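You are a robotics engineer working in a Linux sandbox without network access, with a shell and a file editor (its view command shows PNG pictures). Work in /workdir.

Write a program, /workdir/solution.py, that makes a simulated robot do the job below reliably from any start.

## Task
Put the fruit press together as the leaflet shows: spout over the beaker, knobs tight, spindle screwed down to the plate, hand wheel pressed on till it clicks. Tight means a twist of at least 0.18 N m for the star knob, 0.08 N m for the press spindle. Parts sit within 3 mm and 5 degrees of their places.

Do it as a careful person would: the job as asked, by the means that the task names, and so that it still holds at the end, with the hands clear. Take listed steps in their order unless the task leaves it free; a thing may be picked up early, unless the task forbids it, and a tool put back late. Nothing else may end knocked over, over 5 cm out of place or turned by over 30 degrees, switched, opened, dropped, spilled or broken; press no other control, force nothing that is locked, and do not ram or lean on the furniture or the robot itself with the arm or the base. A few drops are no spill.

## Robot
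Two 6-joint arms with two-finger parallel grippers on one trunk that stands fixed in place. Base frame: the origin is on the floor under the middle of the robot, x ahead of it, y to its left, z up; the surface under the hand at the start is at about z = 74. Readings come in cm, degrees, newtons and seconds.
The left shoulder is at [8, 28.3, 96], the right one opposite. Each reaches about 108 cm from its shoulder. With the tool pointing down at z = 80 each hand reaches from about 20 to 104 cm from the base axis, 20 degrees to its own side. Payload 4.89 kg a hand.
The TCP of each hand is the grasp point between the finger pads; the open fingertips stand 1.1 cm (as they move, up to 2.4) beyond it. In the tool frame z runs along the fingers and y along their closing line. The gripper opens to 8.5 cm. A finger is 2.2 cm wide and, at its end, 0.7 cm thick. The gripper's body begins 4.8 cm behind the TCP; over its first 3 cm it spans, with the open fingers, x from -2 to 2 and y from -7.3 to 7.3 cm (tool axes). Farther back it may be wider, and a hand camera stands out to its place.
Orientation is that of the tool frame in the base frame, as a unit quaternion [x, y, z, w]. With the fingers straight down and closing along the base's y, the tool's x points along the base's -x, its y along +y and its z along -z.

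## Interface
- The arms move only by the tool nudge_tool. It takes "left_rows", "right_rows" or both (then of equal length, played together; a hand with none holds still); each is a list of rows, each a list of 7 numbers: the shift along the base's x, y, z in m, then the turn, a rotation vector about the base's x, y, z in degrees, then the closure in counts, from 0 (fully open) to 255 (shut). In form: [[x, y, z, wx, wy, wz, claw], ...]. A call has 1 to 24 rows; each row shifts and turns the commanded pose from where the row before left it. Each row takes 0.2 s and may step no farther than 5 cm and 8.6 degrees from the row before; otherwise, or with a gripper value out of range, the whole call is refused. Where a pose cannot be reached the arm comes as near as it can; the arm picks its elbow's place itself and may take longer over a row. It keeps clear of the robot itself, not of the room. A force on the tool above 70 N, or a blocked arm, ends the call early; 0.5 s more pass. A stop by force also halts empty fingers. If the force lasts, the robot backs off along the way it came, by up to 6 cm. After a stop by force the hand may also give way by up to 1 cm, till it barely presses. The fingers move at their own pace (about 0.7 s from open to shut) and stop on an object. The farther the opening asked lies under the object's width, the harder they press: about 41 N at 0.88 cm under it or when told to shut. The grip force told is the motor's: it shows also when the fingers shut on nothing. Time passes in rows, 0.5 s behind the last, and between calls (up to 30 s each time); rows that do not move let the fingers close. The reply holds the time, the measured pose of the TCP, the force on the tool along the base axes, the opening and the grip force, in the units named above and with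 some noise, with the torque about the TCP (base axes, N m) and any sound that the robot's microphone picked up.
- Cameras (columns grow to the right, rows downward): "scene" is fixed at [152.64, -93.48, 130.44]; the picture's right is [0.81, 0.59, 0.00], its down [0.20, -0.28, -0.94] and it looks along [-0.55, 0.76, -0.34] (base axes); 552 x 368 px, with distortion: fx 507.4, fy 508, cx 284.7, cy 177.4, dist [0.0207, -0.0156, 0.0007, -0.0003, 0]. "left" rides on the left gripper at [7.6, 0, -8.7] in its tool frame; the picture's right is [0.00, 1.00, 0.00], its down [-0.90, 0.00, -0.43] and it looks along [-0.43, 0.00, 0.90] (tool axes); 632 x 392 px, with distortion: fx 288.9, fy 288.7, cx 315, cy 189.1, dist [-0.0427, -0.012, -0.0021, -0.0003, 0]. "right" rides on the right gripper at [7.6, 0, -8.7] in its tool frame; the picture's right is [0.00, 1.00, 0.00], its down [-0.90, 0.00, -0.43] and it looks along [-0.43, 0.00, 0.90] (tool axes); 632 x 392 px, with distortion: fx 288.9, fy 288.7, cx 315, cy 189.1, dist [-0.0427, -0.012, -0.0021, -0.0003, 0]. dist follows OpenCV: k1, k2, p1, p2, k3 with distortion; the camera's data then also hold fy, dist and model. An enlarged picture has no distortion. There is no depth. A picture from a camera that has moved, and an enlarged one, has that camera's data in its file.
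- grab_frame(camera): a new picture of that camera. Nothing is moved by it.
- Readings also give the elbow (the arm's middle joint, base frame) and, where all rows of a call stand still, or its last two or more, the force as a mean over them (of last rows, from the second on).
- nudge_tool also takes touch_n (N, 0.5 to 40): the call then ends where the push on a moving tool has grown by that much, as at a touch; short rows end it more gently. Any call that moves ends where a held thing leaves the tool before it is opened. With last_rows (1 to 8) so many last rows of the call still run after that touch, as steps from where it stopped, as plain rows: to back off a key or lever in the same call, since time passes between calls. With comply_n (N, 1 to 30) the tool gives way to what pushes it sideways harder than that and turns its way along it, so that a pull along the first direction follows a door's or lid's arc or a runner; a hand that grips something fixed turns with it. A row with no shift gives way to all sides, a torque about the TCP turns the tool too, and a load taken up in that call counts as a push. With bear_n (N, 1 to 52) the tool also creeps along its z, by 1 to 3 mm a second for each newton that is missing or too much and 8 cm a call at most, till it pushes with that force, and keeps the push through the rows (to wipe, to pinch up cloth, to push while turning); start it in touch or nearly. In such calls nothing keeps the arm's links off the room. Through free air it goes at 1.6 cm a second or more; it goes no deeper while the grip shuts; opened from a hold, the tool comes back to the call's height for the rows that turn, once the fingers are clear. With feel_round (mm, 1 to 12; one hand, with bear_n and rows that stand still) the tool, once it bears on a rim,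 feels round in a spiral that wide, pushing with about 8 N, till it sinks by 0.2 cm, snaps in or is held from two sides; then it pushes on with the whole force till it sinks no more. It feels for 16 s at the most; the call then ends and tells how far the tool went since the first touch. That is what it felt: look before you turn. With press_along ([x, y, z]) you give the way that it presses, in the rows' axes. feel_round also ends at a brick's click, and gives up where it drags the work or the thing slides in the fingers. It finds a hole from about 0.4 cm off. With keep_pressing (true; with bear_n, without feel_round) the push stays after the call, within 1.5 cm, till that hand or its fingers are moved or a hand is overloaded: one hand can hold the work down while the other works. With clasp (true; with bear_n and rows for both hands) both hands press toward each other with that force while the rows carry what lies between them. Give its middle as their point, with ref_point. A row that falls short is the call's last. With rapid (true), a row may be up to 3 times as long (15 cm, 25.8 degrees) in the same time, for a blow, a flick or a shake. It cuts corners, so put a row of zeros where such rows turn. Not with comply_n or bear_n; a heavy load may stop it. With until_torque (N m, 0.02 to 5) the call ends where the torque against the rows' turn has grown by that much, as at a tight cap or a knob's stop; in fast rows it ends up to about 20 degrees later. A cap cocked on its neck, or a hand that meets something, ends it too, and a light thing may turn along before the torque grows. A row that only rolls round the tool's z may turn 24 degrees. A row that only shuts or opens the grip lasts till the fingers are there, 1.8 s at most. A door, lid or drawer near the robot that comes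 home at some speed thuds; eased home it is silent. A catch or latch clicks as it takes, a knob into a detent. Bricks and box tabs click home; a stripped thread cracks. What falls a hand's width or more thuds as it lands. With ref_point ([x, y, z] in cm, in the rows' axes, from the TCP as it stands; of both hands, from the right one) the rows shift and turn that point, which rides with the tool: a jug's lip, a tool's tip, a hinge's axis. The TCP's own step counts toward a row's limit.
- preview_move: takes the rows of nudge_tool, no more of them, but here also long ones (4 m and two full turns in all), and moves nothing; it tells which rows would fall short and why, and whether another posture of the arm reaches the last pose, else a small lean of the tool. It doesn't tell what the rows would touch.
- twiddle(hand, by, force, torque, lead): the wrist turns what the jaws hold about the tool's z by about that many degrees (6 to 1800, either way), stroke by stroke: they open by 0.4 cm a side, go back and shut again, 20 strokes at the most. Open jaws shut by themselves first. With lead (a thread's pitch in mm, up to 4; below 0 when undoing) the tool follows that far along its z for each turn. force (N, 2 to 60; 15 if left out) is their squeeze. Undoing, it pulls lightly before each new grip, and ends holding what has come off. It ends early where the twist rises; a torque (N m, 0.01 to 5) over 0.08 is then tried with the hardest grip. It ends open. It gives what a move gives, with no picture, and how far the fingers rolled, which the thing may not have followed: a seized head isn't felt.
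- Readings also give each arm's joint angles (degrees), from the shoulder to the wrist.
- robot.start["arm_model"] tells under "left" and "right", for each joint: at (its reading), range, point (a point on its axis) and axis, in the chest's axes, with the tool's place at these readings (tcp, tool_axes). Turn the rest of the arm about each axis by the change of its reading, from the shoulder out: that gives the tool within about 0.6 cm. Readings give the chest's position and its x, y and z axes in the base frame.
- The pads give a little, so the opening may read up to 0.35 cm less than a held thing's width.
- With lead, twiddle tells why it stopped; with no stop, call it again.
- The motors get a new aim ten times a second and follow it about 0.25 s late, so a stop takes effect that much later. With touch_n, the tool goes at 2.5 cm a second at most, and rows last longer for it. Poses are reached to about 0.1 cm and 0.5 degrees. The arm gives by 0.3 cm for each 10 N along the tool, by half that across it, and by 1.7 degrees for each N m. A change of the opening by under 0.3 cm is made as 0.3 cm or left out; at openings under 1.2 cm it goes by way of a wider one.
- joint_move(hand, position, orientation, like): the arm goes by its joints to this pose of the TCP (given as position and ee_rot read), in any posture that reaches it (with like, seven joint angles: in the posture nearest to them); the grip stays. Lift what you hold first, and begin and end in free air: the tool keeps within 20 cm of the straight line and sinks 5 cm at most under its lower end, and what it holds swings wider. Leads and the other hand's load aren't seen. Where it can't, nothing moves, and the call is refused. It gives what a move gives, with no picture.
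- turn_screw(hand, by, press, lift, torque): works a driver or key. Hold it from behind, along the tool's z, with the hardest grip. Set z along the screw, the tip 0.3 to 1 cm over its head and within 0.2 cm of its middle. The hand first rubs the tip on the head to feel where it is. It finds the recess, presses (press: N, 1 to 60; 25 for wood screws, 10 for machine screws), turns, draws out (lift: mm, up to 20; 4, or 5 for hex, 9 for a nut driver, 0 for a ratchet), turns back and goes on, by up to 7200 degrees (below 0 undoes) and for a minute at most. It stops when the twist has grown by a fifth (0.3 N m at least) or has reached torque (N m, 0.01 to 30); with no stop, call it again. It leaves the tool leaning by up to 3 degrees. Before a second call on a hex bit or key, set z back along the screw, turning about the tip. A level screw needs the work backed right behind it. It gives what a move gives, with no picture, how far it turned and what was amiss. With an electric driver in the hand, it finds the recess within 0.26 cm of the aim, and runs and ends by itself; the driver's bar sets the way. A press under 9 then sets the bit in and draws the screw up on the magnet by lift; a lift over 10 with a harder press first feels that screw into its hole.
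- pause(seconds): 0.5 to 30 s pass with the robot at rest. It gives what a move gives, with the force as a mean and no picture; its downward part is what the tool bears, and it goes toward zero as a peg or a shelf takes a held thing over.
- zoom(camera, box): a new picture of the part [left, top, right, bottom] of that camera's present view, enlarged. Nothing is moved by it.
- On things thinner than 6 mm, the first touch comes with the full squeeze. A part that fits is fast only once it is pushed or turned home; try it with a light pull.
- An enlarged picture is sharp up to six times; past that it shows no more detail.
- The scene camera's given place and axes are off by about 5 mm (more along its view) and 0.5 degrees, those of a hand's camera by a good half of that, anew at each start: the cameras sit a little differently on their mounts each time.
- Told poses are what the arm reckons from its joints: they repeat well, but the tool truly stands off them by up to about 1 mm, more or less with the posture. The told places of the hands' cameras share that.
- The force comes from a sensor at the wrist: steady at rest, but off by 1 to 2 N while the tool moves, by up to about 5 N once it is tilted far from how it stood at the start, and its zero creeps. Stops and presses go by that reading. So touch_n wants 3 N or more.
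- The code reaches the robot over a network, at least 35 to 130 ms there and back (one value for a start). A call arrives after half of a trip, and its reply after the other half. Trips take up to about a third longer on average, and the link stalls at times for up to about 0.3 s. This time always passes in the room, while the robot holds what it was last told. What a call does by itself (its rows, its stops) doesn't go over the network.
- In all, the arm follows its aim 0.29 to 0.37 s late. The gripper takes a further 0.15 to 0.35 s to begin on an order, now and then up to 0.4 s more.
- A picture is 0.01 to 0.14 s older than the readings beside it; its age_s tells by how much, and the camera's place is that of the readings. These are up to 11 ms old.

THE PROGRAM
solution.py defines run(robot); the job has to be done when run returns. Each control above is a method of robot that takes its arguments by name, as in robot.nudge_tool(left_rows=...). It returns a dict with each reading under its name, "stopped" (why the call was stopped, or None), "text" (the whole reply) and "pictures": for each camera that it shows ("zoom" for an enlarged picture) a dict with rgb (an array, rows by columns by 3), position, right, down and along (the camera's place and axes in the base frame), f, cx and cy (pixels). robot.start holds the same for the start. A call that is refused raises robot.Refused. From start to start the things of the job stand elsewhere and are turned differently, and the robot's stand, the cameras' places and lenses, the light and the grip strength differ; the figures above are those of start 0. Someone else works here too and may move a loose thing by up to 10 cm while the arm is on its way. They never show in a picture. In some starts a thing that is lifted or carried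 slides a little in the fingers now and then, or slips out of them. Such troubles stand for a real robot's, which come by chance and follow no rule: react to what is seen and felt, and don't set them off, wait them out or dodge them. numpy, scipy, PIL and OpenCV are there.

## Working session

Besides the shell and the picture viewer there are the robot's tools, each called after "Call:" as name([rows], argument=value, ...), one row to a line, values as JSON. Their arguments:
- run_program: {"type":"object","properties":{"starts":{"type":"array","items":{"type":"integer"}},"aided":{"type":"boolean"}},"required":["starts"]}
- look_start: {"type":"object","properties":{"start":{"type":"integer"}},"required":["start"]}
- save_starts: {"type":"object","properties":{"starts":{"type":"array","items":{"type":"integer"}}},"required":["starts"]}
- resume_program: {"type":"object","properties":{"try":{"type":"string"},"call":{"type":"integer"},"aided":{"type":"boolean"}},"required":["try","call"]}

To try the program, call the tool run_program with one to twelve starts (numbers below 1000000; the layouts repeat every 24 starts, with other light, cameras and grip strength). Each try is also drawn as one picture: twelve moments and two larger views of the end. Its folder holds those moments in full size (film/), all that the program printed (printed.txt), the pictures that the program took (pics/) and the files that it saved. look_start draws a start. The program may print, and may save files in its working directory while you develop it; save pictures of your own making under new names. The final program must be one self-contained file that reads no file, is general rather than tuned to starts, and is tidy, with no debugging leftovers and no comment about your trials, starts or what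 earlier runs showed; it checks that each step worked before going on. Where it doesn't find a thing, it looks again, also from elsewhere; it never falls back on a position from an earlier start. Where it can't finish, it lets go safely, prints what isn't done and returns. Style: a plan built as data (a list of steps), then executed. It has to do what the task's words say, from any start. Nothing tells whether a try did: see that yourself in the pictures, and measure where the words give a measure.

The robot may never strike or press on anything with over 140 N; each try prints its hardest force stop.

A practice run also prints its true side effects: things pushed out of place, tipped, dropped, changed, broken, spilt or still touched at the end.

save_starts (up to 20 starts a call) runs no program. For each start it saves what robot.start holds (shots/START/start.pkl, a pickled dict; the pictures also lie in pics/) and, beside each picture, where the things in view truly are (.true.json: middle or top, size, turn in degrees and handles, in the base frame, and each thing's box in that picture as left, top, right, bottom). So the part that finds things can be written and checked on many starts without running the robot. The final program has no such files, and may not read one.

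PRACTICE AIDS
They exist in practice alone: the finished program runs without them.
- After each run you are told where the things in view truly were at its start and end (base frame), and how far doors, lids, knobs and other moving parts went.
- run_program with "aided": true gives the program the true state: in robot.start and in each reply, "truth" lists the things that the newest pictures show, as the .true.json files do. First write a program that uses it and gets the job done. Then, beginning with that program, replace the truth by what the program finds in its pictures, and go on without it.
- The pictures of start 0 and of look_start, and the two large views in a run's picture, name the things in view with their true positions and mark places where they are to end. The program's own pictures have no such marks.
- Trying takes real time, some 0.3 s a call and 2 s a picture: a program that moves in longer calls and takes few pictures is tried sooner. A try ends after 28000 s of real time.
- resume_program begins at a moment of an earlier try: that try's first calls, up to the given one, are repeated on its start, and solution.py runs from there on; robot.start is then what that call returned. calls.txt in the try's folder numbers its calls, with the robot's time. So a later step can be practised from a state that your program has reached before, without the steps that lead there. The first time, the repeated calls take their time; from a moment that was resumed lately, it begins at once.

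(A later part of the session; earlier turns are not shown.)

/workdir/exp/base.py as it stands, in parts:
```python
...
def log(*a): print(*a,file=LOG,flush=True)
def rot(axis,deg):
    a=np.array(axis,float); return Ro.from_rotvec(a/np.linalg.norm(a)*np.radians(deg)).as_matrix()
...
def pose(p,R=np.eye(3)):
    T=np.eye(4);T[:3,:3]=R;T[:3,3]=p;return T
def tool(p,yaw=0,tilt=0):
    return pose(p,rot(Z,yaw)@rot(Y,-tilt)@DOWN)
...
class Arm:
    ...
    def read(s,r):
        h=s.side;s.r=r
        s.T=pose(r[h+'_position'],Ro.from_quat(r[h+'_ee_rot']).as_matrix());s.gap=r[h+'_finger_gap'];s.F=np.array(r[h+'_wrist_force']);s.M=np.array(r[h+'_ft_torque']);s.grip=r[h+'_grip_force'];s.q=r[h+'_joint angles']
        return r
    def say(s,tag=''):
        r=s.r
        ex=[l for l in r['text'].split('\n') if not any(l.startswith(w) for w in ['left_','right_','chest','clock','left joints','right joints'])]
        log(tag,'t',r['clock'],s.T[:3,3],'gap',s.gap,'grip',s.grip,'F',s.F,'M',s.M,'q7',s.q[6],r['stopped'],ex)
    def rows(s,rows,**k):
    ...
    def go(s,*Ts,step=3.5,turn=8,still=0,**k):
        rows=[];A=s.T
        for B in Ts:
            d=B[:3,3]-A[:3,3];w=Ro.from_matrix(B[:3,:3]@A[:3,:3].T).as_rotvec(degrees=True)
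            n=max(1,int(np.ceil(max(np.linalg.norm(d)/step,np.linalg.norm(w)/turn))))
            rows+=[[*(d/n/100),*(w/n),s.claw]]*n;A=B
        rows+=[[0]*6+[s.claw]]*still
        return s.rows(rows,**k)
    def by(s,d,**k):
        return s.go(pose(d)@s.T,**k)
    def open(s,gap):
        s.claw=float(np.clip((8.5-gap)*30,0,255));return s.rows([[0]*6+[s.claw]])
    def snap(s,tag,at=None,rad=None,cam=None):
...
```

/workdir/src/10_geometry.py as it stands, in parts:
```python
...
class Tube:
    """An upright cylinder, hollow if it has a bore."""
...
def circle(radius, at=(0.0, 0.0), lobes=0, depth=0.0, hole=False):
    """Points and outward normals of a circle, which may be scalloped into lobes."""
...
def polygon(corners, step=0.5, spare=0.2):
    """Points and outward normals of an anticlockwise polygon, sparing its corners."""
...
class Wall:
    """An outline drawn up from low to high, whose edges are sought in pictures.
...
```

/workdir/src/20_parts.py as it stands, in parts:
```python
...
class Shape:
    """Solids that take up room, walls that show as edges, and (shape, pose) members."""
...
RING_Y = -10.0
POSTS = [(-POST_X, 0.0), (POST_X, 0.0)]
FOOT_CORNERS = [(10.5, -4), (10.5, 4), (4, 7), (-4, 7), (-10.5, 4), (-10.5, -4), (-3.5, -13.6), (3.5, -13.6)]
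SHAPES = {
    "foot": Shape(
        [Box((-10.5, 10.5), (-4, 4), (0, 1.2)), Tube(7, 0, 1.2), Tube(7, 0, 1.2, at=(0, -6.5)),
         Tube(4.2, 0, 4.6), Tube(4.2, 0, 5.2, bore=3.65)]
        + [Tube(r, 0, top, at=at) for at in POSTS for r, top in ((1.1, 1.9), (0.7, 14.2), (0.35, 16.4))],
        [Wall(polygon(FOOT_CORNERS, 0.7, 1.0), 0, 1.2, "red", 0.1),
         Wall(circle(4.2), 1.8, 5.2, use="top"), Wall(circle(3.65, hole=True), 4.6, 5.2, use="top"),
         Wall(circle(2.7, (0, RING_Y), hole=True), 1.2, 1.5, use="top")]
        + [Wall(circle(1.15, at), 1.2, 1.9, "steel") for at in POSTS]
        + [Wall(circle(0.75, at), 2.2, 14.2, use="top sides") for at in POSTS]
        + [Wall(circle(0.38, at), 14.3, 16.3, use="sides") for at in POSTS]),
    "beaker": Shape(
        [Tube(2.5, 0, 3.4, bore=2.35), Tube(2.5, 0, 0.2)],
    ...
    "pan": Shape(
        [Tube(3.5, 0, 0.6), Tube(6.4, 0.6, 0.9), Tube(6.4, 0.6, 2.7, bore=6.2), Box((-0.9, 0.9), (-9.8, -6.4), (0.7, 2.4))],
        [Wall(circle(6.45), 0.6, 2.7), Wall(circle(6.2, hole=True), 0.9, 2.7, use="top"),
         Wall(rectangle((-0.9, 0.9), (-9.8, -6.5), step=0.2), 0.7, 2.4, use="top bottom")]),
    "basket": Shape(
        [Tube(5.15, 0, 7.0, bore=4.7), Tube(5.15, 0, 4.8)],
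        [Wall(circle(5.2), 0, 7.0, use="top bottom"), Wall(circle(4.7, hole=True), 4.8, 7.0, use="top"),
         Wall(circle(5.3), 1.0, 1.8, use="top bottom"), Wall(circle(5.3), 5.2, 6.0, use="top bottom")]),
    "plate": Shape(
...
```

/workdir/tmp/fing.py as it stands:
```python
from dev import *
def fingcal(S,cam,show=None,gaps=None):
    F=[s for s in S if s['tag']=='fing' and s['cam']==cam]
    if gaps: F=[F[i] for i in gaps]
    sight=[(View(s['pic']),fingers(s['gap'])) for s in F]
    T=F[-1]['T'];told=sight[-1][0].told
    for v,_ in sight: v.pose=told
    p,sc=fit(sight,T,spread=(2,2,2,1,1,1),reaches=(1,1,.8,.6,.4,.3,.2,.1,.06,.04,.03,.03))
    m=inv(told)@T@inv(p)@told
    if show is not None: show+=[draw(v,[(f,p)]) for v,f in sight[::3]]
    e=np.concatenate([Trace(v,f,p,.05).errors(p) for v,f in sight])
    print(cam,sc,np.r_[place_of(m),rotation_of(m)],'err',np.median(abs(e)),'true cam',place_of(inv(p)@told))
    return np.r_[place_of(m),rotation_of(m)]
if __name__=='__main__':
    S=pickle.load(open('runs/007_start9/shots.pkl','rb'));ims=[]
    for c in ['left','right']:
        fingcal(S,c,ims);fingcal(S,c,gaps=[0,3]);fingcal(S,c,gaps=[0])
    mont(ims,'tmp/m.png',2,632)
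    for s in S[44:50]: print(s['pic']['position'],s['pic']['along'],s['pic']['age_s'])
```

View /workdir/tmp/m.png

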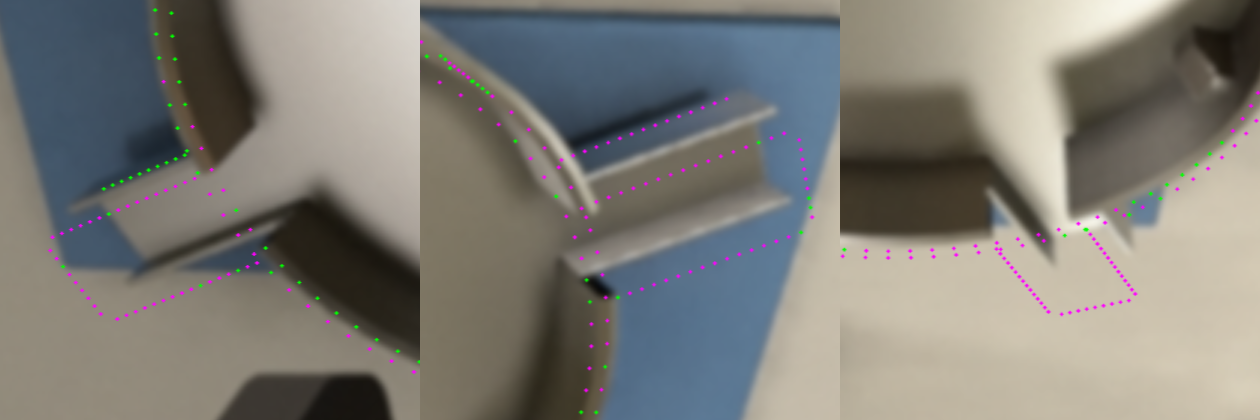

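```bash
cd /workdir; python3 - <<'E'
s=open('/workdir/src/20_parts.py').read()
a=s.index('    "foot": Shape(');b=s.index('    "beaker": Shape(')
s=s[:a]+'''    "foot": Shape(
        [Box((-10.5, 10.5), (-4, 4), (0, 1.0)), Tube(7, 0, 1.0), Tube(7, 0, 1.0, at=(0, -6.5)),
         Tube(4.25, 0, 4.0), Tube(4.25, 0, 4.7, bore=3.8)]
        + [Tube(r, 0, top, at=at) for at in POSTS for r, top in ((1.15, 1.7), (0.78, 14.0), (0.38, 16.4))],
        [Wall(polygon(FOOT_CORNERS, 0.7, 1.0), 0, 1.0, "red", 0.1),
         Wall(circle(4.28), 1.8, 4.7, use="top"), Wall(circle(3.78, hole=True), 4.0, 4.7, use="top"),
         Wall(circle(2.74, (0, RING_Y), hole=True), 1.0, 1.25, use="top")]
        + [Wall(circle(1.2, at), 1.0, 1.7, "steel") for at in POSTS]
        + [Wall(circle(0.8, at), 2.2, 14.0, use="top sides") for at in POSTS]
        + [Wall(circle(0.39, at), 14.1, 16.3, use="sides") for at in POSTS]),
'''+s[b:]
s=s.replace("(0.7, 2.4))","(0.5, 1.5))").replace("step=0.2), 0.7, 2.4","step=0.2), 0.5, 1.5").replace("circle(6.45)","circle(6.55)").replace("circle(6.2, hole","circle(6.35, hole").replace("Tube(6.4, 0.6, 0.9), Tube(6.4, 0.6, 2.7, bore=6.2)","Tube(6.5, 0.6, 0.9), Tube(6.5, 0.6, 2.7, bore=6.35)")
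s=s.replace("circle(5.3), 1.0, 1.8","circle(5.4), 1.0, 1.8").replace("circle(5.3), 5.2, 6.0","circle(5.4), 5.3, 6.1").replace("circle(5.2)","circle(5.27)")
open('/workdir/src/20_parts.py','w').write(s)
E
sed -i "s/^        print(\[(c\[0\].*$//" tmp/bundle.py; python3 tmp/meas2.py | sed 's/array//g' | awk '/^(plate|wheel|spindle|holder|knob|beaker|beam)/{s=1;print;next} /^[a-z]/{s=0} !s'; python3 tmp/meas3.py
```

```text
left 0.8344079620538618 [0.283 0.134 0.694 1.087 0.25  0.151] err 0.010525107179257209 true cam [ 7.181  0.213 -8.081]
right 0.8174301085928115 [-0.032  0.434  0.048  0.105  0.198 -0.082] err 0.009858348546494191 true cam [ 7.355  0.008 -8.847]
med 0.02522342688685368 {'left': ([0.195, 0.102, 0.658, 0.234, 0.364, 0.08 ]), 'right': ([ 0.002,  0.231, -0.01 , -0.169,  0.184, -0.231])} station sd [0.024 0.029 0.039 0.027 0.022 0.036]
plate [ 66.378 -20.533  74.8  ] yaw 2.21 tilt 0.00
wheel [ 66.359 -31.833  74.8  ] yaw 0.78 tilt 0.00
spindle [ 57.876 -26.023  74.8  ] yaw -1.72 tilt 0.00
holder [ 57.868 -26.013  74.8  ] yaw -2.65 tilt 0.00
knob [ 57.354 -33.208  74.8  ] yaw -0.25 tilt 0.00
beaker [ 33.453 -26.342  74.   ] yaw -2.92 tilt 0.00
beam [ 74.641 -26.051  75.6  ] yaw 89.91 tilt 0.00
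pan [66.989 22.327 74.8  ] yaw 112.88 tilt 0.00
    0 r 6.519 (dr -0.031) low 0.508 high 2.676 
    1 r 6.370 (dr -0.020) low 0.900 high 2.745 
    2 r 1.793 (dr 0.000) low 0.591 high 1.519 [-0.005 -8.101]
basket [50.497 24.372 74.8  ] yaw -2.82 tilt 0.00
    0 r 5.257 (dr -0.013) low 0.086 high 6.929 
    1 r 4.722 (dr -0.022) low 4.800 high 6.967 
    2 r 5.356 (dr -0.044) low 1.176 high 1.686 
    3 r 5.384 (dr -0.016) low 5.161 high 6.132 
foot [62.345 -0.382 74.   ] yaw -81.89 tilt 0.00
    0 r 11.793 (dr -0.030) low 0.037 high 1.055 
    1 r 4.273 (dr -0.007) low 1.800 high 4.663 
    2 r 3.825 (dr -0.045) low 4.000 high 4.883 
    3 r 2.786 (dr -0.046) low 1.000 high 1.114 [ -0.022 -10.076]
    4 r 1.163 (dr -0.037) low 1.096 high 1.700 [-8.47  -0.004]
    5 r 1.202 (dr 0.002) low 1.129 high 1.718 [8.57  0.017]
    6 r 0.785 (dr -0.015) low 2.195 high 13.966 [-8.523 -0.015]
    7 r 0.778 (dr -0.022) low 2.169 high 13.963 [8.546 0.004]
    8 r 0.377 (dr -0.013) low 14.090 high 16.300 [-8.491 -0.01 ]
    9 r 0.344 (dr -0.046) low 14.091 high 16.298 [ 8.513 -0.002]
board [ 61.862 -26.026  74.   ] yaw 89.89 tilt 0.00
    0 r 18.882 (dr -0.012) low 0.000 high 0.723 
[(0.71, 4.28, 4.64), (0.65, 4.42, 3.56), (0.63, 4.12, 4.04), (0.62, 4.24, 3.89), (0.6, 4.78, 4.88), (0.53, 4.92, 2.6), (0.52, 4.94, 3.29)]
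[(0.63, 2.84, 0.95), (0.61, 2.74, 1.19), (0.53, 2.96, 1.43), (0.44, 3.18, 0.8), (0.41, 2.4, 1.85), (0.41, 2.38, 1.73), (0.36, 3.28, 1.97)]
[(0.6, 0.8, 13.99), (0.59, 0.32, 16.45), (0.48, 0.2, 13.78), (0.48, 0.2, 13.57), (0.47, 0.46, 15.85), (0.47, 0.3, 13.93), (0.46, 0.2, 13.15)]
[(0.59, 0.8, 13.9), (0.55, 0.4, 16.03), (0.55, 0.34, 16.21), (0.51, 0.4, 13.99), (0.5, 0.28, 13.54), (0.49, 0.44, 14.35), (0.49, 0.4, 14.47)]
[(0.57, 6.58, 2.49), (0.57, 6.4, 2.64), (0.56, 6.48, 2.28), (0.56, 6.28, 2.49), (0.48, 6.54, 0.33), (0.46, 6.62, 0.6), (0.45, 6.66, 0.87)]
[(0.57, 4.72, 6.87), (0.51, 5.4, 1.47), (0.5, 5.44, 1.65), (0.5, 5.32, 1.56), (0.5, 5.26, 6.87), (0.49, 5.4, 6.03), (0.46, 4.86, 4.68)]
```

```bash
cd /workdir; cat >> exp/base.py <<'E'
def tip(g): return np.sqrt(5.75**2-(g/2-.55)**2)-3.3
def tr(robot,*names):
    r=robot.grab_frame(camera='scene')
    for t in r['truth']:
        if any(t['name'].endswith(n) for n in names): log('    TRUE',t['name'],t['centre'],t['yaw'],t['tilt'],t['foot_top_z'],{k:v for k,v in t.items() if k not in('name','centre','yaw','tilt','foot_top_z','size')})
def up(T,z): return pose([0,0,z-T[2,3]])@T
def pick(A,p,yaw,w,name,high=100):
    T=tool([p[0],p[1],p[2]+tip(w)],yaw);A.claw=max(0,(8.5-w-2)*30)
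    A.go(up(A.T,high),up(T,high),pose([0,0,6])@T);A.snap('pre_'+name,p,7);A.go(T,step=1.5);A.open(0);A.say('grip '+name)
    A.go(pose([0,0,3])@T,step=1,still=3);A.say('lift');tr(A.robot,name);A.snap('held_'+name,A.T[:3,3]-[0,0,3],6)
def put(A,p,yaw,w,name,high=100,rel=True):
    T=tool([p[0],p[1],p[2]+tip(w)],yaw)
    A.go(up(A.T,high),up(T,high),pose([0,0,4])@T,still=2);A.say('hover');A.snap('hov_'+name,A.T[:3,3]-[0,0,5],7);A.snap('hovf_'+name);tr(A.robot,name)
    A.go(pose([0,0,-.6])@T,step=.3,touch_n=5);A.say('touch');log('  dz',A.T[2,3]-T[2,3]);tr(A.robot,name,'foot')
    if rel:
        A.open(w+1.2);A.say('open');A.go(up(A.T,high));tr(A.robot,name,'foot');A.snap('set_'+name,p,8)
FOOT=pose([62.35,-.38,74],rot(Z,-81.9))
def ft(x,y,z): return (FOOT@[x,y,z,1])[:3]
E
cat exp/base.py - > solution.py <<'E'
def run(robot):
    L=Arm(robot,'left');R=Arm(robot,'right')
    L.go(tool([50,35,105]))
    pick(R,[33.45,-26.34,75.2],8,5,'beaker',92)
    put(R,ft(0,-10,2.2),8,5,'beaker',92)
    R.go(tool([48,-35,100]))
    P=pose([66.99,22.33,74.8],rot(Z,112.9))
    pick(L,(P@[0,6.45,1.15,1])[:3],112.9,.2,'pan')
    L.go(tool([62,10,100],20))
    put(L,ft(0,6.45,4.1+1.15),-81.9,.2,'pan')
    pick(L,[50.5-5,24.37,74.8+5.1],-90,.55,'basket',102)
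    put(L,ft(0,-5,5+5.1),-81.9,.55,'basket',102)
    L.go(tool([50,35,105]))
    pick(R,[66.38,-20.53,74.8+1.5],8,2.55,'plate')
    put(R,ft(0,0,9.7+1.5),8,2.55,'plate')
    pick(R,[74.64,-26.05,75.55],90,3,'beam')
    put(R,ft(0,0,13.95),98.1,3,'beam')
    pick(R,[57.35,-33.2,74.8+.75],0,3.1,'knob')
    put(R,ft(8.5,0,16.3+.75),0,3.1,'knob',rel=False)
E
```

```text
(no output)
```

Call:
run_program(starts=[9], aided=true)

```text
start 9: the program ran to its end; ended at 133 s after 102 calls; force stops 0; side effects: press knob1 is still touched; picture: runs/008_start9/film.png
truly, at the start (base frame, cm): fruit press foot middle [59.2, -0.8, 82.2], turned -82.0 degrees; juice beaker middle [33.6, -26.4, 75.7], turned 2.0 degrees; juice pan middle [68.5, 22.9, 76.1], turned 113.0 degrees; press basket middle [50.5, 24.4, 78.3], turned -94.0 degrees; pressing plate middle [66.5, -20.5, 76.4], turned -90.0 degrees; cross beam middle [74.8, -26.0, 76.3], turned -90.0 degrees; star knob middle [57.3, -16.6, 75.8], turned 32.0 degrees; star knob middle [57.5, -33.2, 75.8], turned -90.0 degrees; press spindle middle [58.0, -26.0, 78.9], turned -90.0 degrees; hand wheel middle [66.5, -31.8, 76.2], turned -90.0 degrees; press beam board middle [62.0, -26.0, 75.6], turned -90.0 degrees; press basket board middle [62.4, 20.6, 74.4], turned -91.0 degrees; kitchen scale tare button middle [75.6, -69.5, 91.9], slid to -0.0 (shut 0.0, open 0.2); kitchen scale middle [67.0, -75.0, 90.9], turned 90.0 degrees
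truly, at the end (base frame, cm): fruit press foot middle [58.8, -1.0, 82.2], turned -80.0 degrees; juice beaker middle [52.1, -2.1, 76.9], turned 4.0 degrees; juice pan middle [60.9, -0.6, 80.0], turned -81.0 degrees; press basket middle [62.4, -0.4, 83.3], turned -85.0 degrees; pressing plate middle [62.1, -0.3, 86.0], turned -86.0 degrees; cross beam middle [62.4, -0.4, 90.0], turned -82.0 degrees; star knob middle [57.3, -16.6, 75.8], turned 32.0 degrees; star knob middle [63.7, -8.7, 91.4], turned -90.0 degrees; press spindle middle [58.0, -26.0, 78.9], turned -90.0 degrees; hand wheel middle [66.5, -31.8, 76.2], turned -90.0 degrees; press beam board middle [62.0, -26.0, 75.6], turned -90.0 degrees; fruit press leaflet middle [91.8, -1.4, 87.3], turned -93.0 degrees; press basket board middle [62.4, 20.6, 74.4], turned -91.0 degrees
truly, parts that move: kitchen scale tare button slides from 0 (shut) to 2 (open) mm: -0 at the start, -0 to -0 on the way, -0 at the end
```

```bash
cd /workdir; sed 's/  */ /g; s/ None \[\]//; s/ {}//' runs/008*/log.txt | cut -c1-250; tail -3 runs/008*/calls.txt
```

```text
grip beaker t 9.1 [ 33.48 -26.37 77.28] gap 4.96 grip 41.5 F [-0.6 0.3 0.8] M [-0.05 -0.09 0.02] q7 -3.5
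lift t 11.2 [ 33.42 -26.31 80.31] gap 4.96 grip 41.8 F [-0.5 0.1 -0.3] M [-0.01 -0.08 0.01] q7 -3.1
 TRUE juice beaker [33.5, -26.2, 78.7] 2.0 0 [77.0, 80.5]
hover t 15.7 [52.41 -1.86 82.29] gap 4.96 grip 41.6 F [-0.2 -0.4 0.1] M [ 0.07 -0.01 0.02] q7 20.3
 TRUE juice beaker [52.5, -1.8, 80.7] 2.0 0 [79.0, 82.4]
touch t 19.8 [52.44 -1.79 78.48] gap 4.96 grip 41.1 F [-0.3 -0.4 0.6] M [ 0.08 -0.06 0.02] q7 20.3 stopped in row 16 (right hand): the force on the tool changed by as much as was asked; the commanded pose now lies on the row's line, as far along as t
 dz 0.17074866548058765
 TRUE fruit press foot [59.2, -0.8, 82.2] -82.0 0 [74.0, 90.4]
 TRUE juice beaker [52.5, -1.7, 76.9] 2.0 0 [75.2, 78.6]
open t 21.2 [52.44 -1.79 78.48] gap 6.24 grip 0.1 F [-0.2 -0.4 0.4] M [ 0.07 -0.02 0.01] q7 20.3
 TRUE fruit press foot [59.2, -0.8, 82.2] -82.0 0 [74.0, 90.4]
 TRUE juice beaker [52.5, -1.7, 76.9] 2.0 0 [75.2, 78.6]
grip pan t 34.0 [60.96 19.88 78.39] gap 0.48 grip 39.6 F [-0.5 -0.7 0.4] M [ 0.04 -0.09 -0.03] q7 121.8
lift t 35.9 [61.01 19.83 81.37] gap 0.48 grip 40.4 F [ 0.6 -0.4 -2.6] M [ 0.02 0.23 -0.03] q7 121.4
 TRUE juice pan [68.4, 23.0, 79.1] 114.0 0 [77.6, 80.5]
hover t 44.1 [68.8 0.49 85.77] gap 0.48 grip 39.4 F [-0.2 -0.3 -1.8] M [ 0.07 -0.21 -0.01] q7 -58.4
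 TRUE juice pan [61.0, -0.7, 83.4] -80.0 3 [81.7, 85.1]
touch t 47.5 [68.83 0.49 82.64] gap 0.48 grip 39.8 F [ 0.2 -0.1 -2. ] M [ 0.05 -0.1 -0.02] q7 -58.8 stopped in row 13 (left hand): the force on the tool changed by as much as was asked; the commanded pose now lies on the row's line, as far along as t
 dz 0.9576357408134015
 TRUE fruit press foot [58.8, -1.0, 82.2] -80.0 0 [74.0, 90.4]
 TRUE juice pan [61.0, -0.7, 80.4] -80.0 2 [78.7, 82.1]
open t 48.9 [68.84 0.49 82.67] gap 1.4 grip 0.1 F [ 0. -0.3 0.1] M [ 0.05 0. -0.03] q7 -58.8
 TRUE fruit press foot [58.8, -1.0, 82.2] -80.0 0 [74.0, 90.4]
 TRUE juice pan [60.9, -0.6, 80.0] -81.0 5 [77.8, 82.1]
grip basket t 57.6 [45.49 24.38 82.37] gap 0.8 grip 41.4 F [ 0.2 -0.5 0.5] M [-0.01 0.06 -0.06] q7 -84.2
lift t 59.5 [45.5 24.36 85.31] gap 0.8 grip 41.8 F [ 0.2 -0.7 -4.1] M [ 0.09 0.21 -0.02] q7 -84.2
 TRUE press basket [50.5, 24.4, 81.2] -94.0 1 [77.7, 84.8]
hover t 64.4 [57.39 -1.09 90.6 ] gap 0.8 grip 41.9 F [-0.1 -0.2 -3.5] M [ 0. 0.17 -0.03] q7 -53.3
 TRUE press basket [62.4, -0.3, 86.6] -86.0 0 [83.0, 90.1]
touch t 68.0 [57.42 -1.13 87.57] gap 0.8 grip 42.0 F [-1.1 -0.7 -0.5] M [ 0.1 -0.06 -0.05] q7 -53.2 stopped in row 13 (left hand): the force on the tool changed by as much as was asked; the commanded pose now lies on the row's line, as far along as t
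 dz 1.026579851691153
 TRUE fruit press foot [58.8, -1.0, 82.2] -80.0 0 [74.0, 90.4]
 TRUE press basket [62.5, -0.3, 83.6] -86.0 1 [80.0, 87.3]
open t 69.4 [57.44 -1.12 87.47] gap 1.76 grip 0.1 F [ 0. -0.3 -0.1] M [ 0.06 -0.01 -0.05] q7 -53.3
 TRUE fruit press foot [58.8, -1.0, 82.2] -80.0 0 [74.0, 90.4]
 TRUE press basket [62.4, -0.4, 83.3] -85.0 5 [79.4, 87.3]
grip plate t 81.7 [ 66.33 -20.54 78.73] gap 2.56 grip 42.0 F [ 0.1 -0.6 0.5] M [0.09 0.03 0.03] q7 -0.6
lift t 83.6 [ 66.35 -20.52 81.75] gap 2.56 grip 42.2 F [-0.3 -0.2 -2.2] M [ 0.02 -0.03 -0.01] q7 -0.5
 TRUE pressing plate [66.5, -20.4, 79.4] -90.0 0 [77.8, 81.0]
hover t 87.9 [62.34 -0.4 91.57] gap 2.56 grip 41.9 F [-0.6 -0.3 -0.6] M [ 0.05 -0.07 -0.01] q7 18.0
 TRUE pressing plate [62.5, -0.3, 89.2] -91.0 0 [87.6, 90.9]
touch t 90.0 [62.33 -0.39 90.86] gap 2.56 grip 41.5 F [ 0.4 -1. -1.1] M [0.13 0.07 0.01] q7 18.0 stopped in row 5 (right hand): the force on the tool changed by as much as was asked; the commanded pose now lies on the row's line, as far along as the 
 dz 3.255889639917541
 TRUE fruit press foot [58.8, -1.0, 82.2] -80.0 0 [74.0, 90.4]
 TRUE pressing plate [62.5, -0.3, 88.5] -91.0 7 [86.3, 90.7]
open t 91.4 [62.33 -0.39 90.87] gap 3.76 grip 0.1 F [ 0.2 -1. -0.7] M [0.14 0.04 0.01] q7 18.0
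 TRUE fruit press foot [58.8, -1.0, 82.2] -80.0 0 [74.0, 90.4]
 TRUE pressing plate [62.1, -0.3, 86.0] -86.0 5 [84.0, 88.0]
grip beam t 101.2 [ 74.6 -26.12 78. ] gap 3.0 grip 41.8 F [ 0.1 -0.7 -0.2] M [-0.01 0.01 0.01] q7 -87.7
lift t 103.1 [ 74.61 -26.06 80.89] gap 3.0 grip 42.4 F [-0.5 -0.7 -2.8] M [ 0.1 -0.05 0. ] q7 -88.2
 TRUE cross beam [74.6, -25.9, 79.2] -90.0 0 [78.5, 79.9]
hover t 107.9 [62.42 -0.39 94.33] gap 3.0 grip 41.7 F [-0.7 -0.7 -1.4] M [ 0.09 -0.09 0.02] q7 -72.7
 TRUE cross beam [62.4, -0.3, 92.6] -82.0 0 [91.9, 93.4]
touch t 111.0 [62.4 -0.41 91.98] gap 3.0 grip 42.3 F [-0.2 -0.5 -2.3] M [ 0.07 -0.02 0.02] q7 -72.8 stopped in row 11 (right hand): the force on the tool changed by as much as was asked; the commanded pose now lies on the row's line, as far along as 
 dz 1.6590212484968703
 TRUE fruit press foot [58.8, -1.0, 82.2] -80.0 0 [74.0, 90.4]
 TRUE cross beam [62.4, -0.4, 90.3] -82.0 6 [88.5, 92.1]
open t 112.5 [62.41 -0.41 91.99] gap 4.16 grip 0.1 F [-0.3 -0.3 0.3] M [ 0.04 -0.04 0.02] q7 -72.7
 TRUE fruit press foot [58.8, -1.0, 82.2] -80.0 0 [74.0, 90.4]
 TRUE cross beam [62.4, -0.4, 90.0] -82.0 9 [87.8, 92.1]
grip knob t 122.7 [ 57.33 -33.23 77.99] gap 3.48 grip 41.6 F [ 0.2 -1.2 0.4] M [0.15 0.04 0.01] q7 -5.0
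lift t 124.6 [ 57.36 -33.25 80.88] gap 3.48 grip 41.6 F [-0.3 -0.4 -1.1] M [ 0.05 -0.03 0.01] q7 -5.7
 TRUE star knob [57.3, -16.6, 75.8] 32.0 0 [74.8, 76.9]
 TRUE star knob [57.6, -33.2, 78.8] -89.0 0 [77.7, 79.8]
hover t 128.9 [63.56 -8.77 97.39] gap 3.48 grip 41.4 F [-0.7 -0.7 0.4] M [ 0.09 -0.1 0.04] q7 18.5
 TRUE star knob [57.3, -16.6, 75.8] 32.0 0 [74.8, 76.9]
 TRUE star knob [63.7, -8.7, 95.3] -90.0 1 [94.2, 96.3]
touch t 133.1 [63.58 -8.76 93.59] gap 3.48 grip 42.2 F [ 0.3 -0.7 0.3] M [0.11 0.02 0.01] q7 18.0 stopped in row 16 (right hand): the force on the tool changed by as much as was asked; the commanded pose now lies on the row's line, as far along as th
 dz 0.17762417354694549
 TRUE fruit press foot [58.8, -1.0, 82.2] -80.0 0 [74.0, 90.4]
 TRUE star knob [57.3, -16.6, 75.8] 32.0 0 [74.8, 76.9]
 TRUE star knob [63.7, -8.7, 91.4] -90.0 0 [90.4, 92.5]
100 129.2 s grab_frame
101 133.1 s nudge_tool
102 133.2 s grab_frame
```

```bash
cd /workdir; grep -m1 touch runs/008*/log.txt | cut -c100-; sed -i 's/    L.go(tool(\[62,10,100\],20))/    L.go(up(L.T,100),tool([62,10,100],20))/; s/pick(R,\[57.35,-33.2,74.8+.75\],0,/pick(R,[57.35,-33.2,74.8+.75],30,/; s/put(R,ft(8.5,0,16.3+.75),0,/put(R,ft(8.5,0,16.3+.75),30,/' solution.py; sed -i "s/r\['stopped'\],ex)/(r['stopped'] or '')[:75],[e[:400] for e in ex if not e.startswith('stopped in')])/" solution.py exp/base.py
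```

```text
3 stopped in row 16 (right hand): the force on the tool changed by as much as was asked; the commanded pose now lies on the row's line, as far along as the tool got ["stopped in row 16 (right hand): the force on the tool changed by as much as was asked; the commanded pose now lies on the row's line, as far along as the tool got"]
```

Call:
run_program(starts=[9], aided=true)

```text
start 9: the program ran to its end; ended at 139 s after 102 calls; force stops 0; side effects: press knob1 is still touched; picture: runs/009_start9/film.png
truly, at the start (base frame, cm): fruit press foot middle [59.2, -0.8, 82.2], turned -82.0 degrees; juice beaker middle [33.6, -26.4, 75.7], turned 2.0 degrees; juice pan middle [68.5, 22.9, 76.1], turned 113.0 degrees; press basket middle [50.5, 24.4, 78.3], turned -94.0 degrees; pressing plate middle [66.5, -20.5, 76.4], turned -90.0 degrees; cross beam middle [74.8, -26.0, 76.3], turned -90.0 degrees; star knob middle [57.3, -16.6, 75.8], turned 32.0 degrees; star knob middle [57.5, -33.2, 75.8], turned -90.0 degrees; press spindle middle [58.0, -26.0, 78.9], turned -90.0 degrees; hand wheel middle [66.5, -31.8, 76.2], turned -90.0 degrees; press beam board middle [62.0, -26.0, 75.6], turned -90.0 degrees; press basket board middle [62.4, 20.6, 74.4], turned -91.0 degrees; kitchen scale tare button middle [75.6, -69.5, 91.9], slid to -0.0 (shut 0.0, open 0.2); kitchen scale middle [67.0, -75.0, 90.9], turned 90.0 degrees
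truly, at the end (base frame, cm): fruit press foot middle [59.1, -0.8, 82.2], turned -82.0 degrees; juice beaker middle [52.5, -1.6, 76.9], turned 5.0 degrees; juice pan middle [60.9, -0.6, 79.6], turned -81.0 degrees; press basket middle [62.4, -0.3, 82.9], turned -88.0 degrees; pressing plate middle [62.5, -0.2, 85.6], turned -90.0 degrees; cross beam middle [62.4, -0.3, 88.7], turned -82.0 degrees; star knob middle [57.3, -16.6, 75.8], turned 32.0 degrees; star knob middle [63.6, -8.8, 91.2], turned -90.0 degrees; press spindle middle [58.0, -26.0, 78.9], turned -90.0 degrees; hand wheel middle [66.5, -31.8, 76.2], turned -90.0 degrees; press beam board middle [62.0, -26.0, 75.6], turned -90.0 degrees; fruit press leaflet middle [91.8, -1.4, 87.3], turned -93.0 degrees; press basket board middle [62.4, 20.6, 74.4], turned -91.0 degrees
truly, parts that move: kitchen scale tare button slides from 0 (shut) to 2 (open) mm: -0 at the start, -0 to -0 on the way, -0 at the end
```

```bash
cd /workdir; sed 's/  */ /g; s/ \[\]$//; s/ {}//' runs/009*/log.txt | grep -v -E 'foot \[59.2, -0.8, 82.2\] -82|^open|^lift|^hover|57.3, -16.6' | cut -c1-150 | tail -n +8
```

```text
grip pan t 33.8 [60.99 19.84 78.36] gap 0.48 grip 39.1 F [ 0. -1. 0.8] M [ 0.14 0.01 -0.04] q7 121.4
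 TRUE juice pan [68.4, 22.9, 79.1] 114.0 1 [77.7, 80.6]
 TRUE juice pan [61.0, -0.6, 83.5] -81.0 1 [82.0, 84.9]
touch t 49.3 [68.8 0.53 81.85] gap 0.48 grip 40.0 F [-0.4 -0.4 -1.5] M [ 0.11 -0.15 -0.01] q7 -59.1 stopped in row 16 (left hand): the force on the to
 dz 0.16763574081339527
 TRUE juice pan [61.0, -0.6, 79.7] -81.0 0 [78.3, 81.0]
 TRUE juice pan [61.0, -0.6, 79.6] -81.0 0 [78.3, 81.0]
grip basket t 59.8 [45.52 24.37 82.37] gap 0.8 grip 41.5 F [-0.3 -1.5 0.4] M [ 0.13 -0.01 -0.03] q7 -83.9
 TRUE press basket [50.5, 24.4, 81.2] -94.0 1 [77.6, 84.8]
 TRUE press basket [62.3, -0.3, 86.4] -88.0 1 [82.8, 89.9]
touch t 70.5 [57.42 -1.15 87.07] gap 0.76 grip 41.7 F [ 0.4 -0.1 -1.9] M [ 0.07 0.06 -0.02] q7 -53.5 stopped in row 15 (left hand): the force on the t
 dz 0.5265798516911531
 TRUE press basket [62.4, -0.4, 82.9] -88.0 0 [79.4, 86.4]
 TRUE press basket [62.4, -0.4, 82.9] -88.0 0 [79.4, 86.4]
grip plate t 84.5 [ 66.32 -20.53 78.67] gap 2.56 grip 42.0 F [-0.6 -0.8 0.2] M [ 0.13 -0.05 0.03] q7 -0.6
 TRUE pressing plate [66.6, -20.4, 79.5] -90.0 1 [77.8, 81.1]
 TRUE pressing plate [62.5, -0.3, 89.3] -90.0 0 [87.7, 90.9]
touch t 94.7 [62.34 -0.34 87.89] gap 2.56 grip 42.1 F [-0.9 -1.1 0.7] M [ 0.16 -0.04 0. ] q7 17.5 stopped in row 15 (right hand): the force on the too
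 dz 0.2858896399175421
 TRUE pressing plate [62.5, -0.2, 85.6] -90.0 0 [84.0, 87.2]
 TRUE pressing plate [62.5, -0.2, 85.6] -90.0 0 [84.0, 87.2]
grip beam t 106.1 [ 74.69 -26.05 77.96] gap 3.0 grip 41.3 F [-0.8 -0.7 1.3] M [-0.01 -0.07 -0.01] q7 -87.7
 TRUE cross beam [74.6, -26.0, 79.3] -90.0 1 [78.6, 80.0]
 TRUE cross beam [62.3, -0.4, 92.7] -82.0 0 [91.9, 93.4]
touch t 116.8 [62.37 -0.44 90.38] gap 3.0 grip 41.3 F [-0.2 -0.6 -1.4] M [ 0.08 -0.01 0.02] q7 -72.8 stopped in row 16 (right hand): the force on the 
 dz 0.059021248496861745
 TRUE cross beam [62.4, -0.4, 88.7] -82.0 0 [88.0, 89.4]
 TRUE cross beam [62.4, -0.4, 88.7] -82.0 0 [88.0, 89.4]
grip knob t 128.0 [ 57.34 -33.18 77.88] gap 3.48 grip 41.6 F [-0.1 -0.3 1. ] M [0.06 0.01 0.02] q7 -35.0
 TRUE star knob [57.5, -33.1, 78.9] -90.0 0 [77.9, 80.0]
 TRUE star knob [63.6, -8.7, 95.4] -90.0 0 [94.3, 96.5]
touch t 138.6 [63.58 -8.89 93.24] gap 3.48 grip 42.2 F [ 0.6 -0.9 1. ] M [0.12 0.07 0.05] q7 -11.7 stopped in row 16 (right hand): the force on the to
 dz -0.17237582645306304
 TRUE fruit press foot [59.1, -0.8, 82.2] -82.0 0 [74.0, 90.4]
 TRUE star knob [63.6, -8.8, 91.2] -90.0 0 [90.1, 92.2]
```

```bash
cd /workdir; cat exp/base.py - > solution.py <<'E'
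def run(robot):
    R=Arm(robot,'right')
    for i in range(8):
        r=R.read(robot.twiddle(hand='right',by=360,lead=1.5,torque=0.3));R.say('tw');tr(robot,'knob','foot')
        if i==0: log(r['text'],[k for k in r])
        if r['stopped'] or 'twist' in r['text']: break
    log(r['text'],{k:v for k,v in r.items() if k not in('text','truth') and not k.startswith(('left_','right_'))})
    R.claw=(8.5-R.gap)*30
    R.go(up(R.T,100));R.snap('set_knob',ft(8.5,0,16),3)
    pick(R,[57.2,-16.65,74.8+.75],0,3.5,'knob')
    put(R,ft(-8.5,0.15,16.1+.75),0,3.5,'knob',rel=False)
    for i in range(2):
        r=R.read(robot.twiddle(hand='right',by=1800,lead=2,torque=0.3));R.say('tw');tr(robot,'knob','foot')
    R.claw=(8.5-R.gap)*30
    R.go(up(R.T,100));R.snap('set_knob',ft(-8.5,0,16),3)
    pick(R,[57.87,-26.02,74.8+5.6],98,3,'spindle',103)
    put(R,ft(0,0,15.1+5.6),98,3,'spindle',103,rel=False)
E
```

```text
(no output)
```

Call:
resume_program(try="009_start9", call=101, aided=true)

```text
start 9: the program ran to its end; ended at 502 s after 49 calls; force stops 0; side effects: none; picture: runs/010_start9/film.png
truly, at the start (base frame, cm): fruit press foot middle [59.2, -0.8, 82.2], turned -82.0 degrees; juice beaker middle [33.6, -26.4, 75.7], turned 2.0 degrees; juice pan middle [68.5, 22.9, 76.1], turned 113.0 degrees; press basket middle [50.5, 24.4, 78.3], turned -94.0 degrees; pressing plate middle [66.5, -20.5, 76.4], turned -90.0 degrees; cross beam middle [74.8, -26.0, 76.3], turned -90.0 degrees; star knob middle [57.3, -16.6, 75.8], turned 32.0 degrees; star knob middle [57.5, -33.2, 75.8], turned -90.0 degrees; press spindle middle [58.0, -26.0, 78.9], turned -90.0 degrees; hand wheel middle [66.5, -31.8, 76.2], turned -90.0 degrees; press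 beam board middle [62.0, -26.0, 75.6], turned -90.0 degrees; press basket board middle [62.4, 20.6, 74.4], turned -91.0 degrees; kitchen scale tare button middle [75.6, -69.5, 91.9], slid to -0.0 (shut 0.0, open 0.2); kitchen scale middle [67.0, -75.0, 90.9], turned 90.0 degrees
truly, at the end (base frame, cm): fruit press foot middle [59.2, -0.8, 82.2], turned -82.0 degrees; juice beaker middle [52.5, -1.6, 76.9], turned 5.0 degrees; juice pan middle [61.0, -0.6, 79.6], turned -81.0 degrees; press basket middle [62.4, -0.3, 82.9], turned -88.0 degrees; pressing plate middle [62.5, -0.2, 85.6], turned -90.0 degrees; cross beam middle [62.4, -0.3, 88.7], turned -82.0 degrees; star knob middle [61.3, 8.1, 90.6], turned -86.0 degrees; star knob middle [63.6, -8.8, 90.4], turned -107.0 degrees; press spindle middle [58.0, -26.0, 78.9], turned -90.0 degrees; hand wheel middle [66.5, -31.8, 76.2], turned -90.0 degrees; press basket board middle [62.4, 20.6, 74.4], turned -91.0 degrees; fruit press leaflet middle [91.8, -1.4, 87.3], turned -93.0 degrees; press beam board middle [62.0, -26.0, 75.6], turned -90.0 degrees
truly, parts that move: kitchen scale tare button slides from 0 (shut) to 2 (open) mm: -0 at the start, -0 to -0 on the way, -0 at the end
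```

```bash
cd /workdir; sed 's/  */ /g; s/ \[\]$//; s/ {}//' runs/010*/log.txt | grep -v -E 'foot \[59.1, -0.8, 82.2\] -82|^open|^lift|^hover|57.3, -16.6, 75.8|^left_|^right_|^chest' | cut -c1-550
```

```text
tw t 168.8 [63.67 -8.84 93.13] gap 5.2 grip 0.1 F [-0.4 -1.1 -0.5] M [ 0.16 -0.04 0.01] q7 -11.9 ['fingers rolled: 360.0', 'strokes: 4']
 TRUE star knob [63.6, -8.8, 91.1] -90.0 0 [90.0, 92.1]
clock: 168.8
fingers rolled: 360.0
strokes: 4 ['stopped', 'text', 'clock', 'left_position', 'left_ee_rot', 'left_wrist_force', 'left_mean force', 'left_ft_torque', 'left_finger_gap', 'left_grip_force', 'left_joint angles', 'left_elbow', 'right_position', 'right_ee_rot', 'right_wrist_force', 'right_mean force', 'right_ft_torque', 'right_finger_gap', 'right_grip_force', 'right_joint angles', 'right_elbow', 'chest position', 'chest axes', 'fingers rolled', 'strokes', 'truth', 'pictures']
tw t 199.9 [63.63 -8.84 92.99] gap 5.2 grip 0.1 F [-0.4 -1.6 0.4] M [ 0.22 -0.05 0.02] q7 -11.8 ['fingers rolled: 360.0', 'strokes: 4']
 TRUE star knob [63.6, -8.8, 90.9] -90.0 0 [89.9, 92.0]
tw t 230.7 [63.58 -8.83 92.88] gap 5.2 grip 0.1 F [-0.3 -1. 0.2] M [ 0.16 -0.04 0.02] q7 -11.6 ['fingers rolled: 360.0', 'strokes: 4']
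 TRUE star knob [63.6, -8.8, 90.8] -89.0 0 [89.8, 91.9]
tw t 263.1 [63.64 -8.8 92.78] gap 5.2 grip 0.2 F [ 0.2 -0.9 0.6] M [0.11 0.04 0. ] q7 -11.6 ['fingers rolled: 360.0', 'strokes: 4']
 TRUE star knob [63.6, -8.8, 90.7] -89.0 0 [89.6, 91.7]
tw t 295.2 [63.64 -8.8 92.67] gap 5.2 grip 0.0 F [ 0. -1.1 -0.3] M [0.16 0.01 0.01] q7 -11.3 ['fingers rolled: 360.0', 'strokes: 4']
 TRUE star knob [63.6, -8.8, 90.6] -90.0 0 [89.5, 91.6]
tw t 327.6 [63.63 -8.82 92.56] gap 5.2 grip 0.1 F [-0.5 -0.7 0.5] M [ 0.1 -0.06 0.02] q7 -11.6 ['fingers rolled: 360.0', 'strokes: 4']
 TRUE star knob [63.6, -8.8, 90.4] -90.0 0 [89.4, 91.5]
tw t 341.1 [63.64 -8.83 92.55] gap 5.2 grip 0.1 F [-0.7 0.1 0.8] M [ 0. -0.09 0.01] q7 4.8 the twist at the wrist rose to the torque asked for ['fingers rolled: 14.0', 'strokes: 2', 'stopped: the twist at the wrist rose to the torque asked for']
 TRUE star knob [63.6, -8.8, 90.4] -106.0 0 [89.4, 91.5]
clock: 341.1
fingers rolled: 14.0
strokes: 2
stopped: the twist at the wrist rose to the torque asked for {'stopped': 'the twist at the wrist rose to the torque asked for', 'clock': 341.1, 'chest position': [-0.01, -0.0, 95.99], 'chest axes': [[1.0, 0.0, 0.0], [0.0, 1.0, 0.0], [0.0, 0.0, 1.0]], 'fingers rolled': 14.0, 'strokes': 2, 'pictures':}
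grip knob t 348.8 [ 57.12 -16.64 77.88] gap 3.48 grip 41.7 F [-0.7 -1.7 -0.3] M [ 0.26 -0.1 0.02] q7 13.2
 TRUE star knob [57.4, -16.6, 78.8] 32.0 1 [77.8, 79.9]
 TRUE star knob [63.6, -8.8, 90.4] -106.0 0 [89.4, 91.5]
 TRUE star knob [61.4, 8.2, 95.1] 32.0 0 [94.1, 96.2]
 TRUE star knob [63.6, -8.8, 90.4] -106.0 0 [89.4, 91.5]
touch t 359.0 [61.31 8.15 93.46] gap 3.48 grip 41.5 F [-0.1 -0.3 0.7] M [0.05 0.05 0.01] q7 31.7 stopped in row 16 (right hand): the force on the tool changed by as much as
 dz 0.28661134190424775
 TRUE star knob [61.4, 8.2, 91.4] 32.0 1 [90.4, 92.5]
 TRUE star knob [63.6, -8.8, 90.4] -106.0 0 [89.4, 91.5]
tw t 426.2 [61.33 8.05 93.09] gap 5.2 grip 0.1 F [-0.1 -1.1 0. ] M [ 0.15 0.01 -0.01] q7 151.7 ['fingers rolled: 1020.0', 'strokes: 7']
 TRUE fruit press foot [59.2, -0.8, 82.2] -82.0 0 [74.0, 90.4]
 TRUE star knob [61.3, 8.1, 90.9] 93.0 0 [89.8, 91.9]
 TRUE star knob [63.6, -8.8, 90.4] -107.0 0 [89.4, 91.5]
tw t 491.6 [61.33 8.05 92.88] gap 5.16 grip 0.0 F [-0.2 -0.7 -0.2] M [ 0.1 -0.02 -0.01] q7 151.8 ['fingers rolled: 900.0', 'strokes: 6']
 TRUE fruit press foot [59.2, -0.8, 82.2] -82.0 0 [74.0, 90.4]
 TRUE star knob [61.3, 8.1, 90.6] -86.0 0 [89.5, 91.6]
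 TRUE star knob [63.6, -8.8, 90.4] -107.0 0 [89.4, 91.5]
grip spindle t 497.5 [ 60.67 0.59 102.82] gap 0.0 grip 33.9 F [ 0.4 0.3 -1.3] M [-0.06 0.07 0. ] q7 175.4
 TRUE press spindle [58.0, -26.0, 78.9] -90.0 0 [74.8, 82.9]
 TRUE press spindle [58.0, -26.0, 78.9] -90.0 0 [74.8, 82.9]
touch t 501.9 [ 60.84 -0.21 102.99] gap 0.0 grip 33.8 F [-0.3 0. -0.8] M [-0.01 -0.03 0.01] q7 175.5 ['right hand out of reach, approached as far as the arm can: row 1 (row 1: joint 6 at its end (1 is at the shoulder); short by 0.3 cm and 5.0 degrees)']
 dz 5.919021248496875
 TRUE fruit press foot [59.2, -0.8, 82.2] -82.0 0 [74.0, 90.4]
 TRUE press spindle [58.0, -26.0, 78.9] -90.0 0 [74.8, 82.9]
```

```bash
cd /workdir; cat >> exp/base.py <<'E'
def roll(A,deg,dz=0,gap=None,rate=23.5,**k):
    """clockwise from above by deg"""
    rows=[]
    if gap is not None: A.claw=(8.5-gap)*30;rows=[[0]*6+[A.claw]]
    n=int(np.ceil(abs(deg)/rate))
    return A.rows(rows+[[0,0,dz/n/100,0,0,-deg/n,A.claw]]*n,**k)
E
cat exp/base.py - > solution.py <<'E'
def run(robot):
    R=Arm(robot,'right')
    roll(R,165-R.q[6],-.06,until_torque=.2);R.say('first')
    for i in range(5):
        roll(R,-330,0,4.3);R.say('back')
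        roll(R,330,-.115,3.3,until_torque=.2);R.say('fw');tr(robot,'knob','foot')
    roll(R,-200,0,4.3)
    r=R.read(robot.twiddle(hand='right',by=720,lead=1.25,torque=0.3));R.say('tw');tr(robot,'knob','foot')
    roll(R,-R.q[6]+1,0,4.3);R.open(0);R.say('shut')
    for i in range(4):
        R.rows([[0,0,0,0,0,-.5,255]]+[[0]*6+[255]]*2);R.say('half');tr(robot,'knob','foot')
    R.open(4.6)
    R.go(up(R.T,100));R.snap('set_knob',ft(8.5,0,16),3)
    pick(R,[57.87,-26.02,74.8+5.6],8,3,'spindle',103)
    put(R,ft(0,0,15.0+5.6),8,3,'spindle',103,rel=False)
    roll(R,165-R.q[6],-.1,until_torque=.1);R.say('first');tr(robot,'spindle','foot')
    for i in range(3):
        roll(R,-330,0,3.8);R.say('back');tr(robot,'spindle')
        roll(R,330,-.25,2.8,until_torque=.1);R.say('fw');tr(robot,'spindle','foot')
    roll(R,-200,0,3.8)
    for i in range(3):
        r=R.read(robot.twiddle(hand='right',by=720,lead=3,torque=0.14));R.say('tw');tr(robot,'spindle','foot','plate')
        if r['stopped']: break
    R.open(4.6);R.go(up(R.T,103));roll(R,-R.q[6]+1);R.snap('set_spindle',ft(0,0,19),4)
    pick(R,[66.36,-31.83,74.8+1.25],8,2.6,'wheel',104)
    put(R,ft(0,0,21+1.25),8,2.6,'wheel',104,rel=False)
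    for i in range(8):
        R.by([0,0,-1.5],step=.1,touch_n=8);R.say('push');tr(robot,'wheel')
        if R.F[2]>45: break
    R.open(4);R.go(up(R.T,104));tr(robot,'wheel','spindle','foot');R.snap('set_wheel',ft(0,0,21),5)
E
```

```text
(no output)
```

Call:
resume_program(try="009_start9", call=101, aided=true)

```text
start 9: the program ran to its end; ended at 414 s after 101 calls; force stops 0; side effects: none; picture: runs/011_start9/film.png
truly, at the start (base frame, cm): fruit press foot middle [59.2, -0.8, 82.2], turned -82.0 degrees; juice beaker middle [33.6, -26.4, 75.7], turned 2.0 degrees; juice pan middle [68.5, 22.9, 76.1], turned 113.0 degrees; press basket middle [50.5, 24.4, 78.3], turned -94.0 degrees; pressing plate middle [66.5, -20.5, 76.4], turned -90.0 degrees; cross beam middle [74.8, -26.0, 76.3], turned -90.0 degrees; star knob middle [57.3, -16.6, 75.8], turned 32.0 degrees; star knob middle [57.5, -33.2, 75.8], turned -90.0 degrees; press spindle middle [58.0, -26.0, 78.9], turned -90.0 degrees; hand wheel middle [66.5, -31.8, 76.2], turned -90.0 degrees; press beam board middle [62.0, -26.0, 75.6], turned -90.0 degrees; press basket board middle [62.4, 20.6, 74.4], turned -91.0 degrees; kitchen scale tare button middle [75.6, -69.5, 91.9], slid to -0.0 (shut 0.0, open 0.2); kitchen scale middle [67.0, -75.0, 90.9], turned 90.0 degrees
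truly, at the end (base frame, cm): fruit press foot middle [59.1, -0.8, 82.2], turned -82.0 degrees; juice beaker middle [52.5, -1.6, 76.9], turned 5.0 degrees; juice pan middle [60.9, -0.6, 79.6], turned -81.0 degrees; press basket middle [62.4, -0.3, 82.9], turned -88.0 degrees; pressing plate middle [62.5, -0.2, 85.6], turned -90.0 degrees; cross beam middle [62.3, -0.3, 88.7], turned -82.0 degrees; star knob middle [57.3, -16.6, 75.8], turned 32.0 degrees; star knob middle [63.6, -8.8, 90.4], turned -108.0 degrees; press spindle middle [62.3, -0.3, 91.3], turned 122.0 degrees; hand wheel middle [62.4, -0.3, 95.8], turned -89.0 degrees; press basket board middle [62.4, 20.6, 74.4], turned -91.0 degrees; fruit press leaflet middle [91.8, -1.4, 87.3], turned -93.0 degrees; press beam board middle [62.0, -26.0, 75.6], turned -90.0 degrees
truly, parts that move: kitchen scale tare button slides from 0 (shut) to 2 (open) mm: -0 at the start, -0 to -0 on the way, -0 at the end
```

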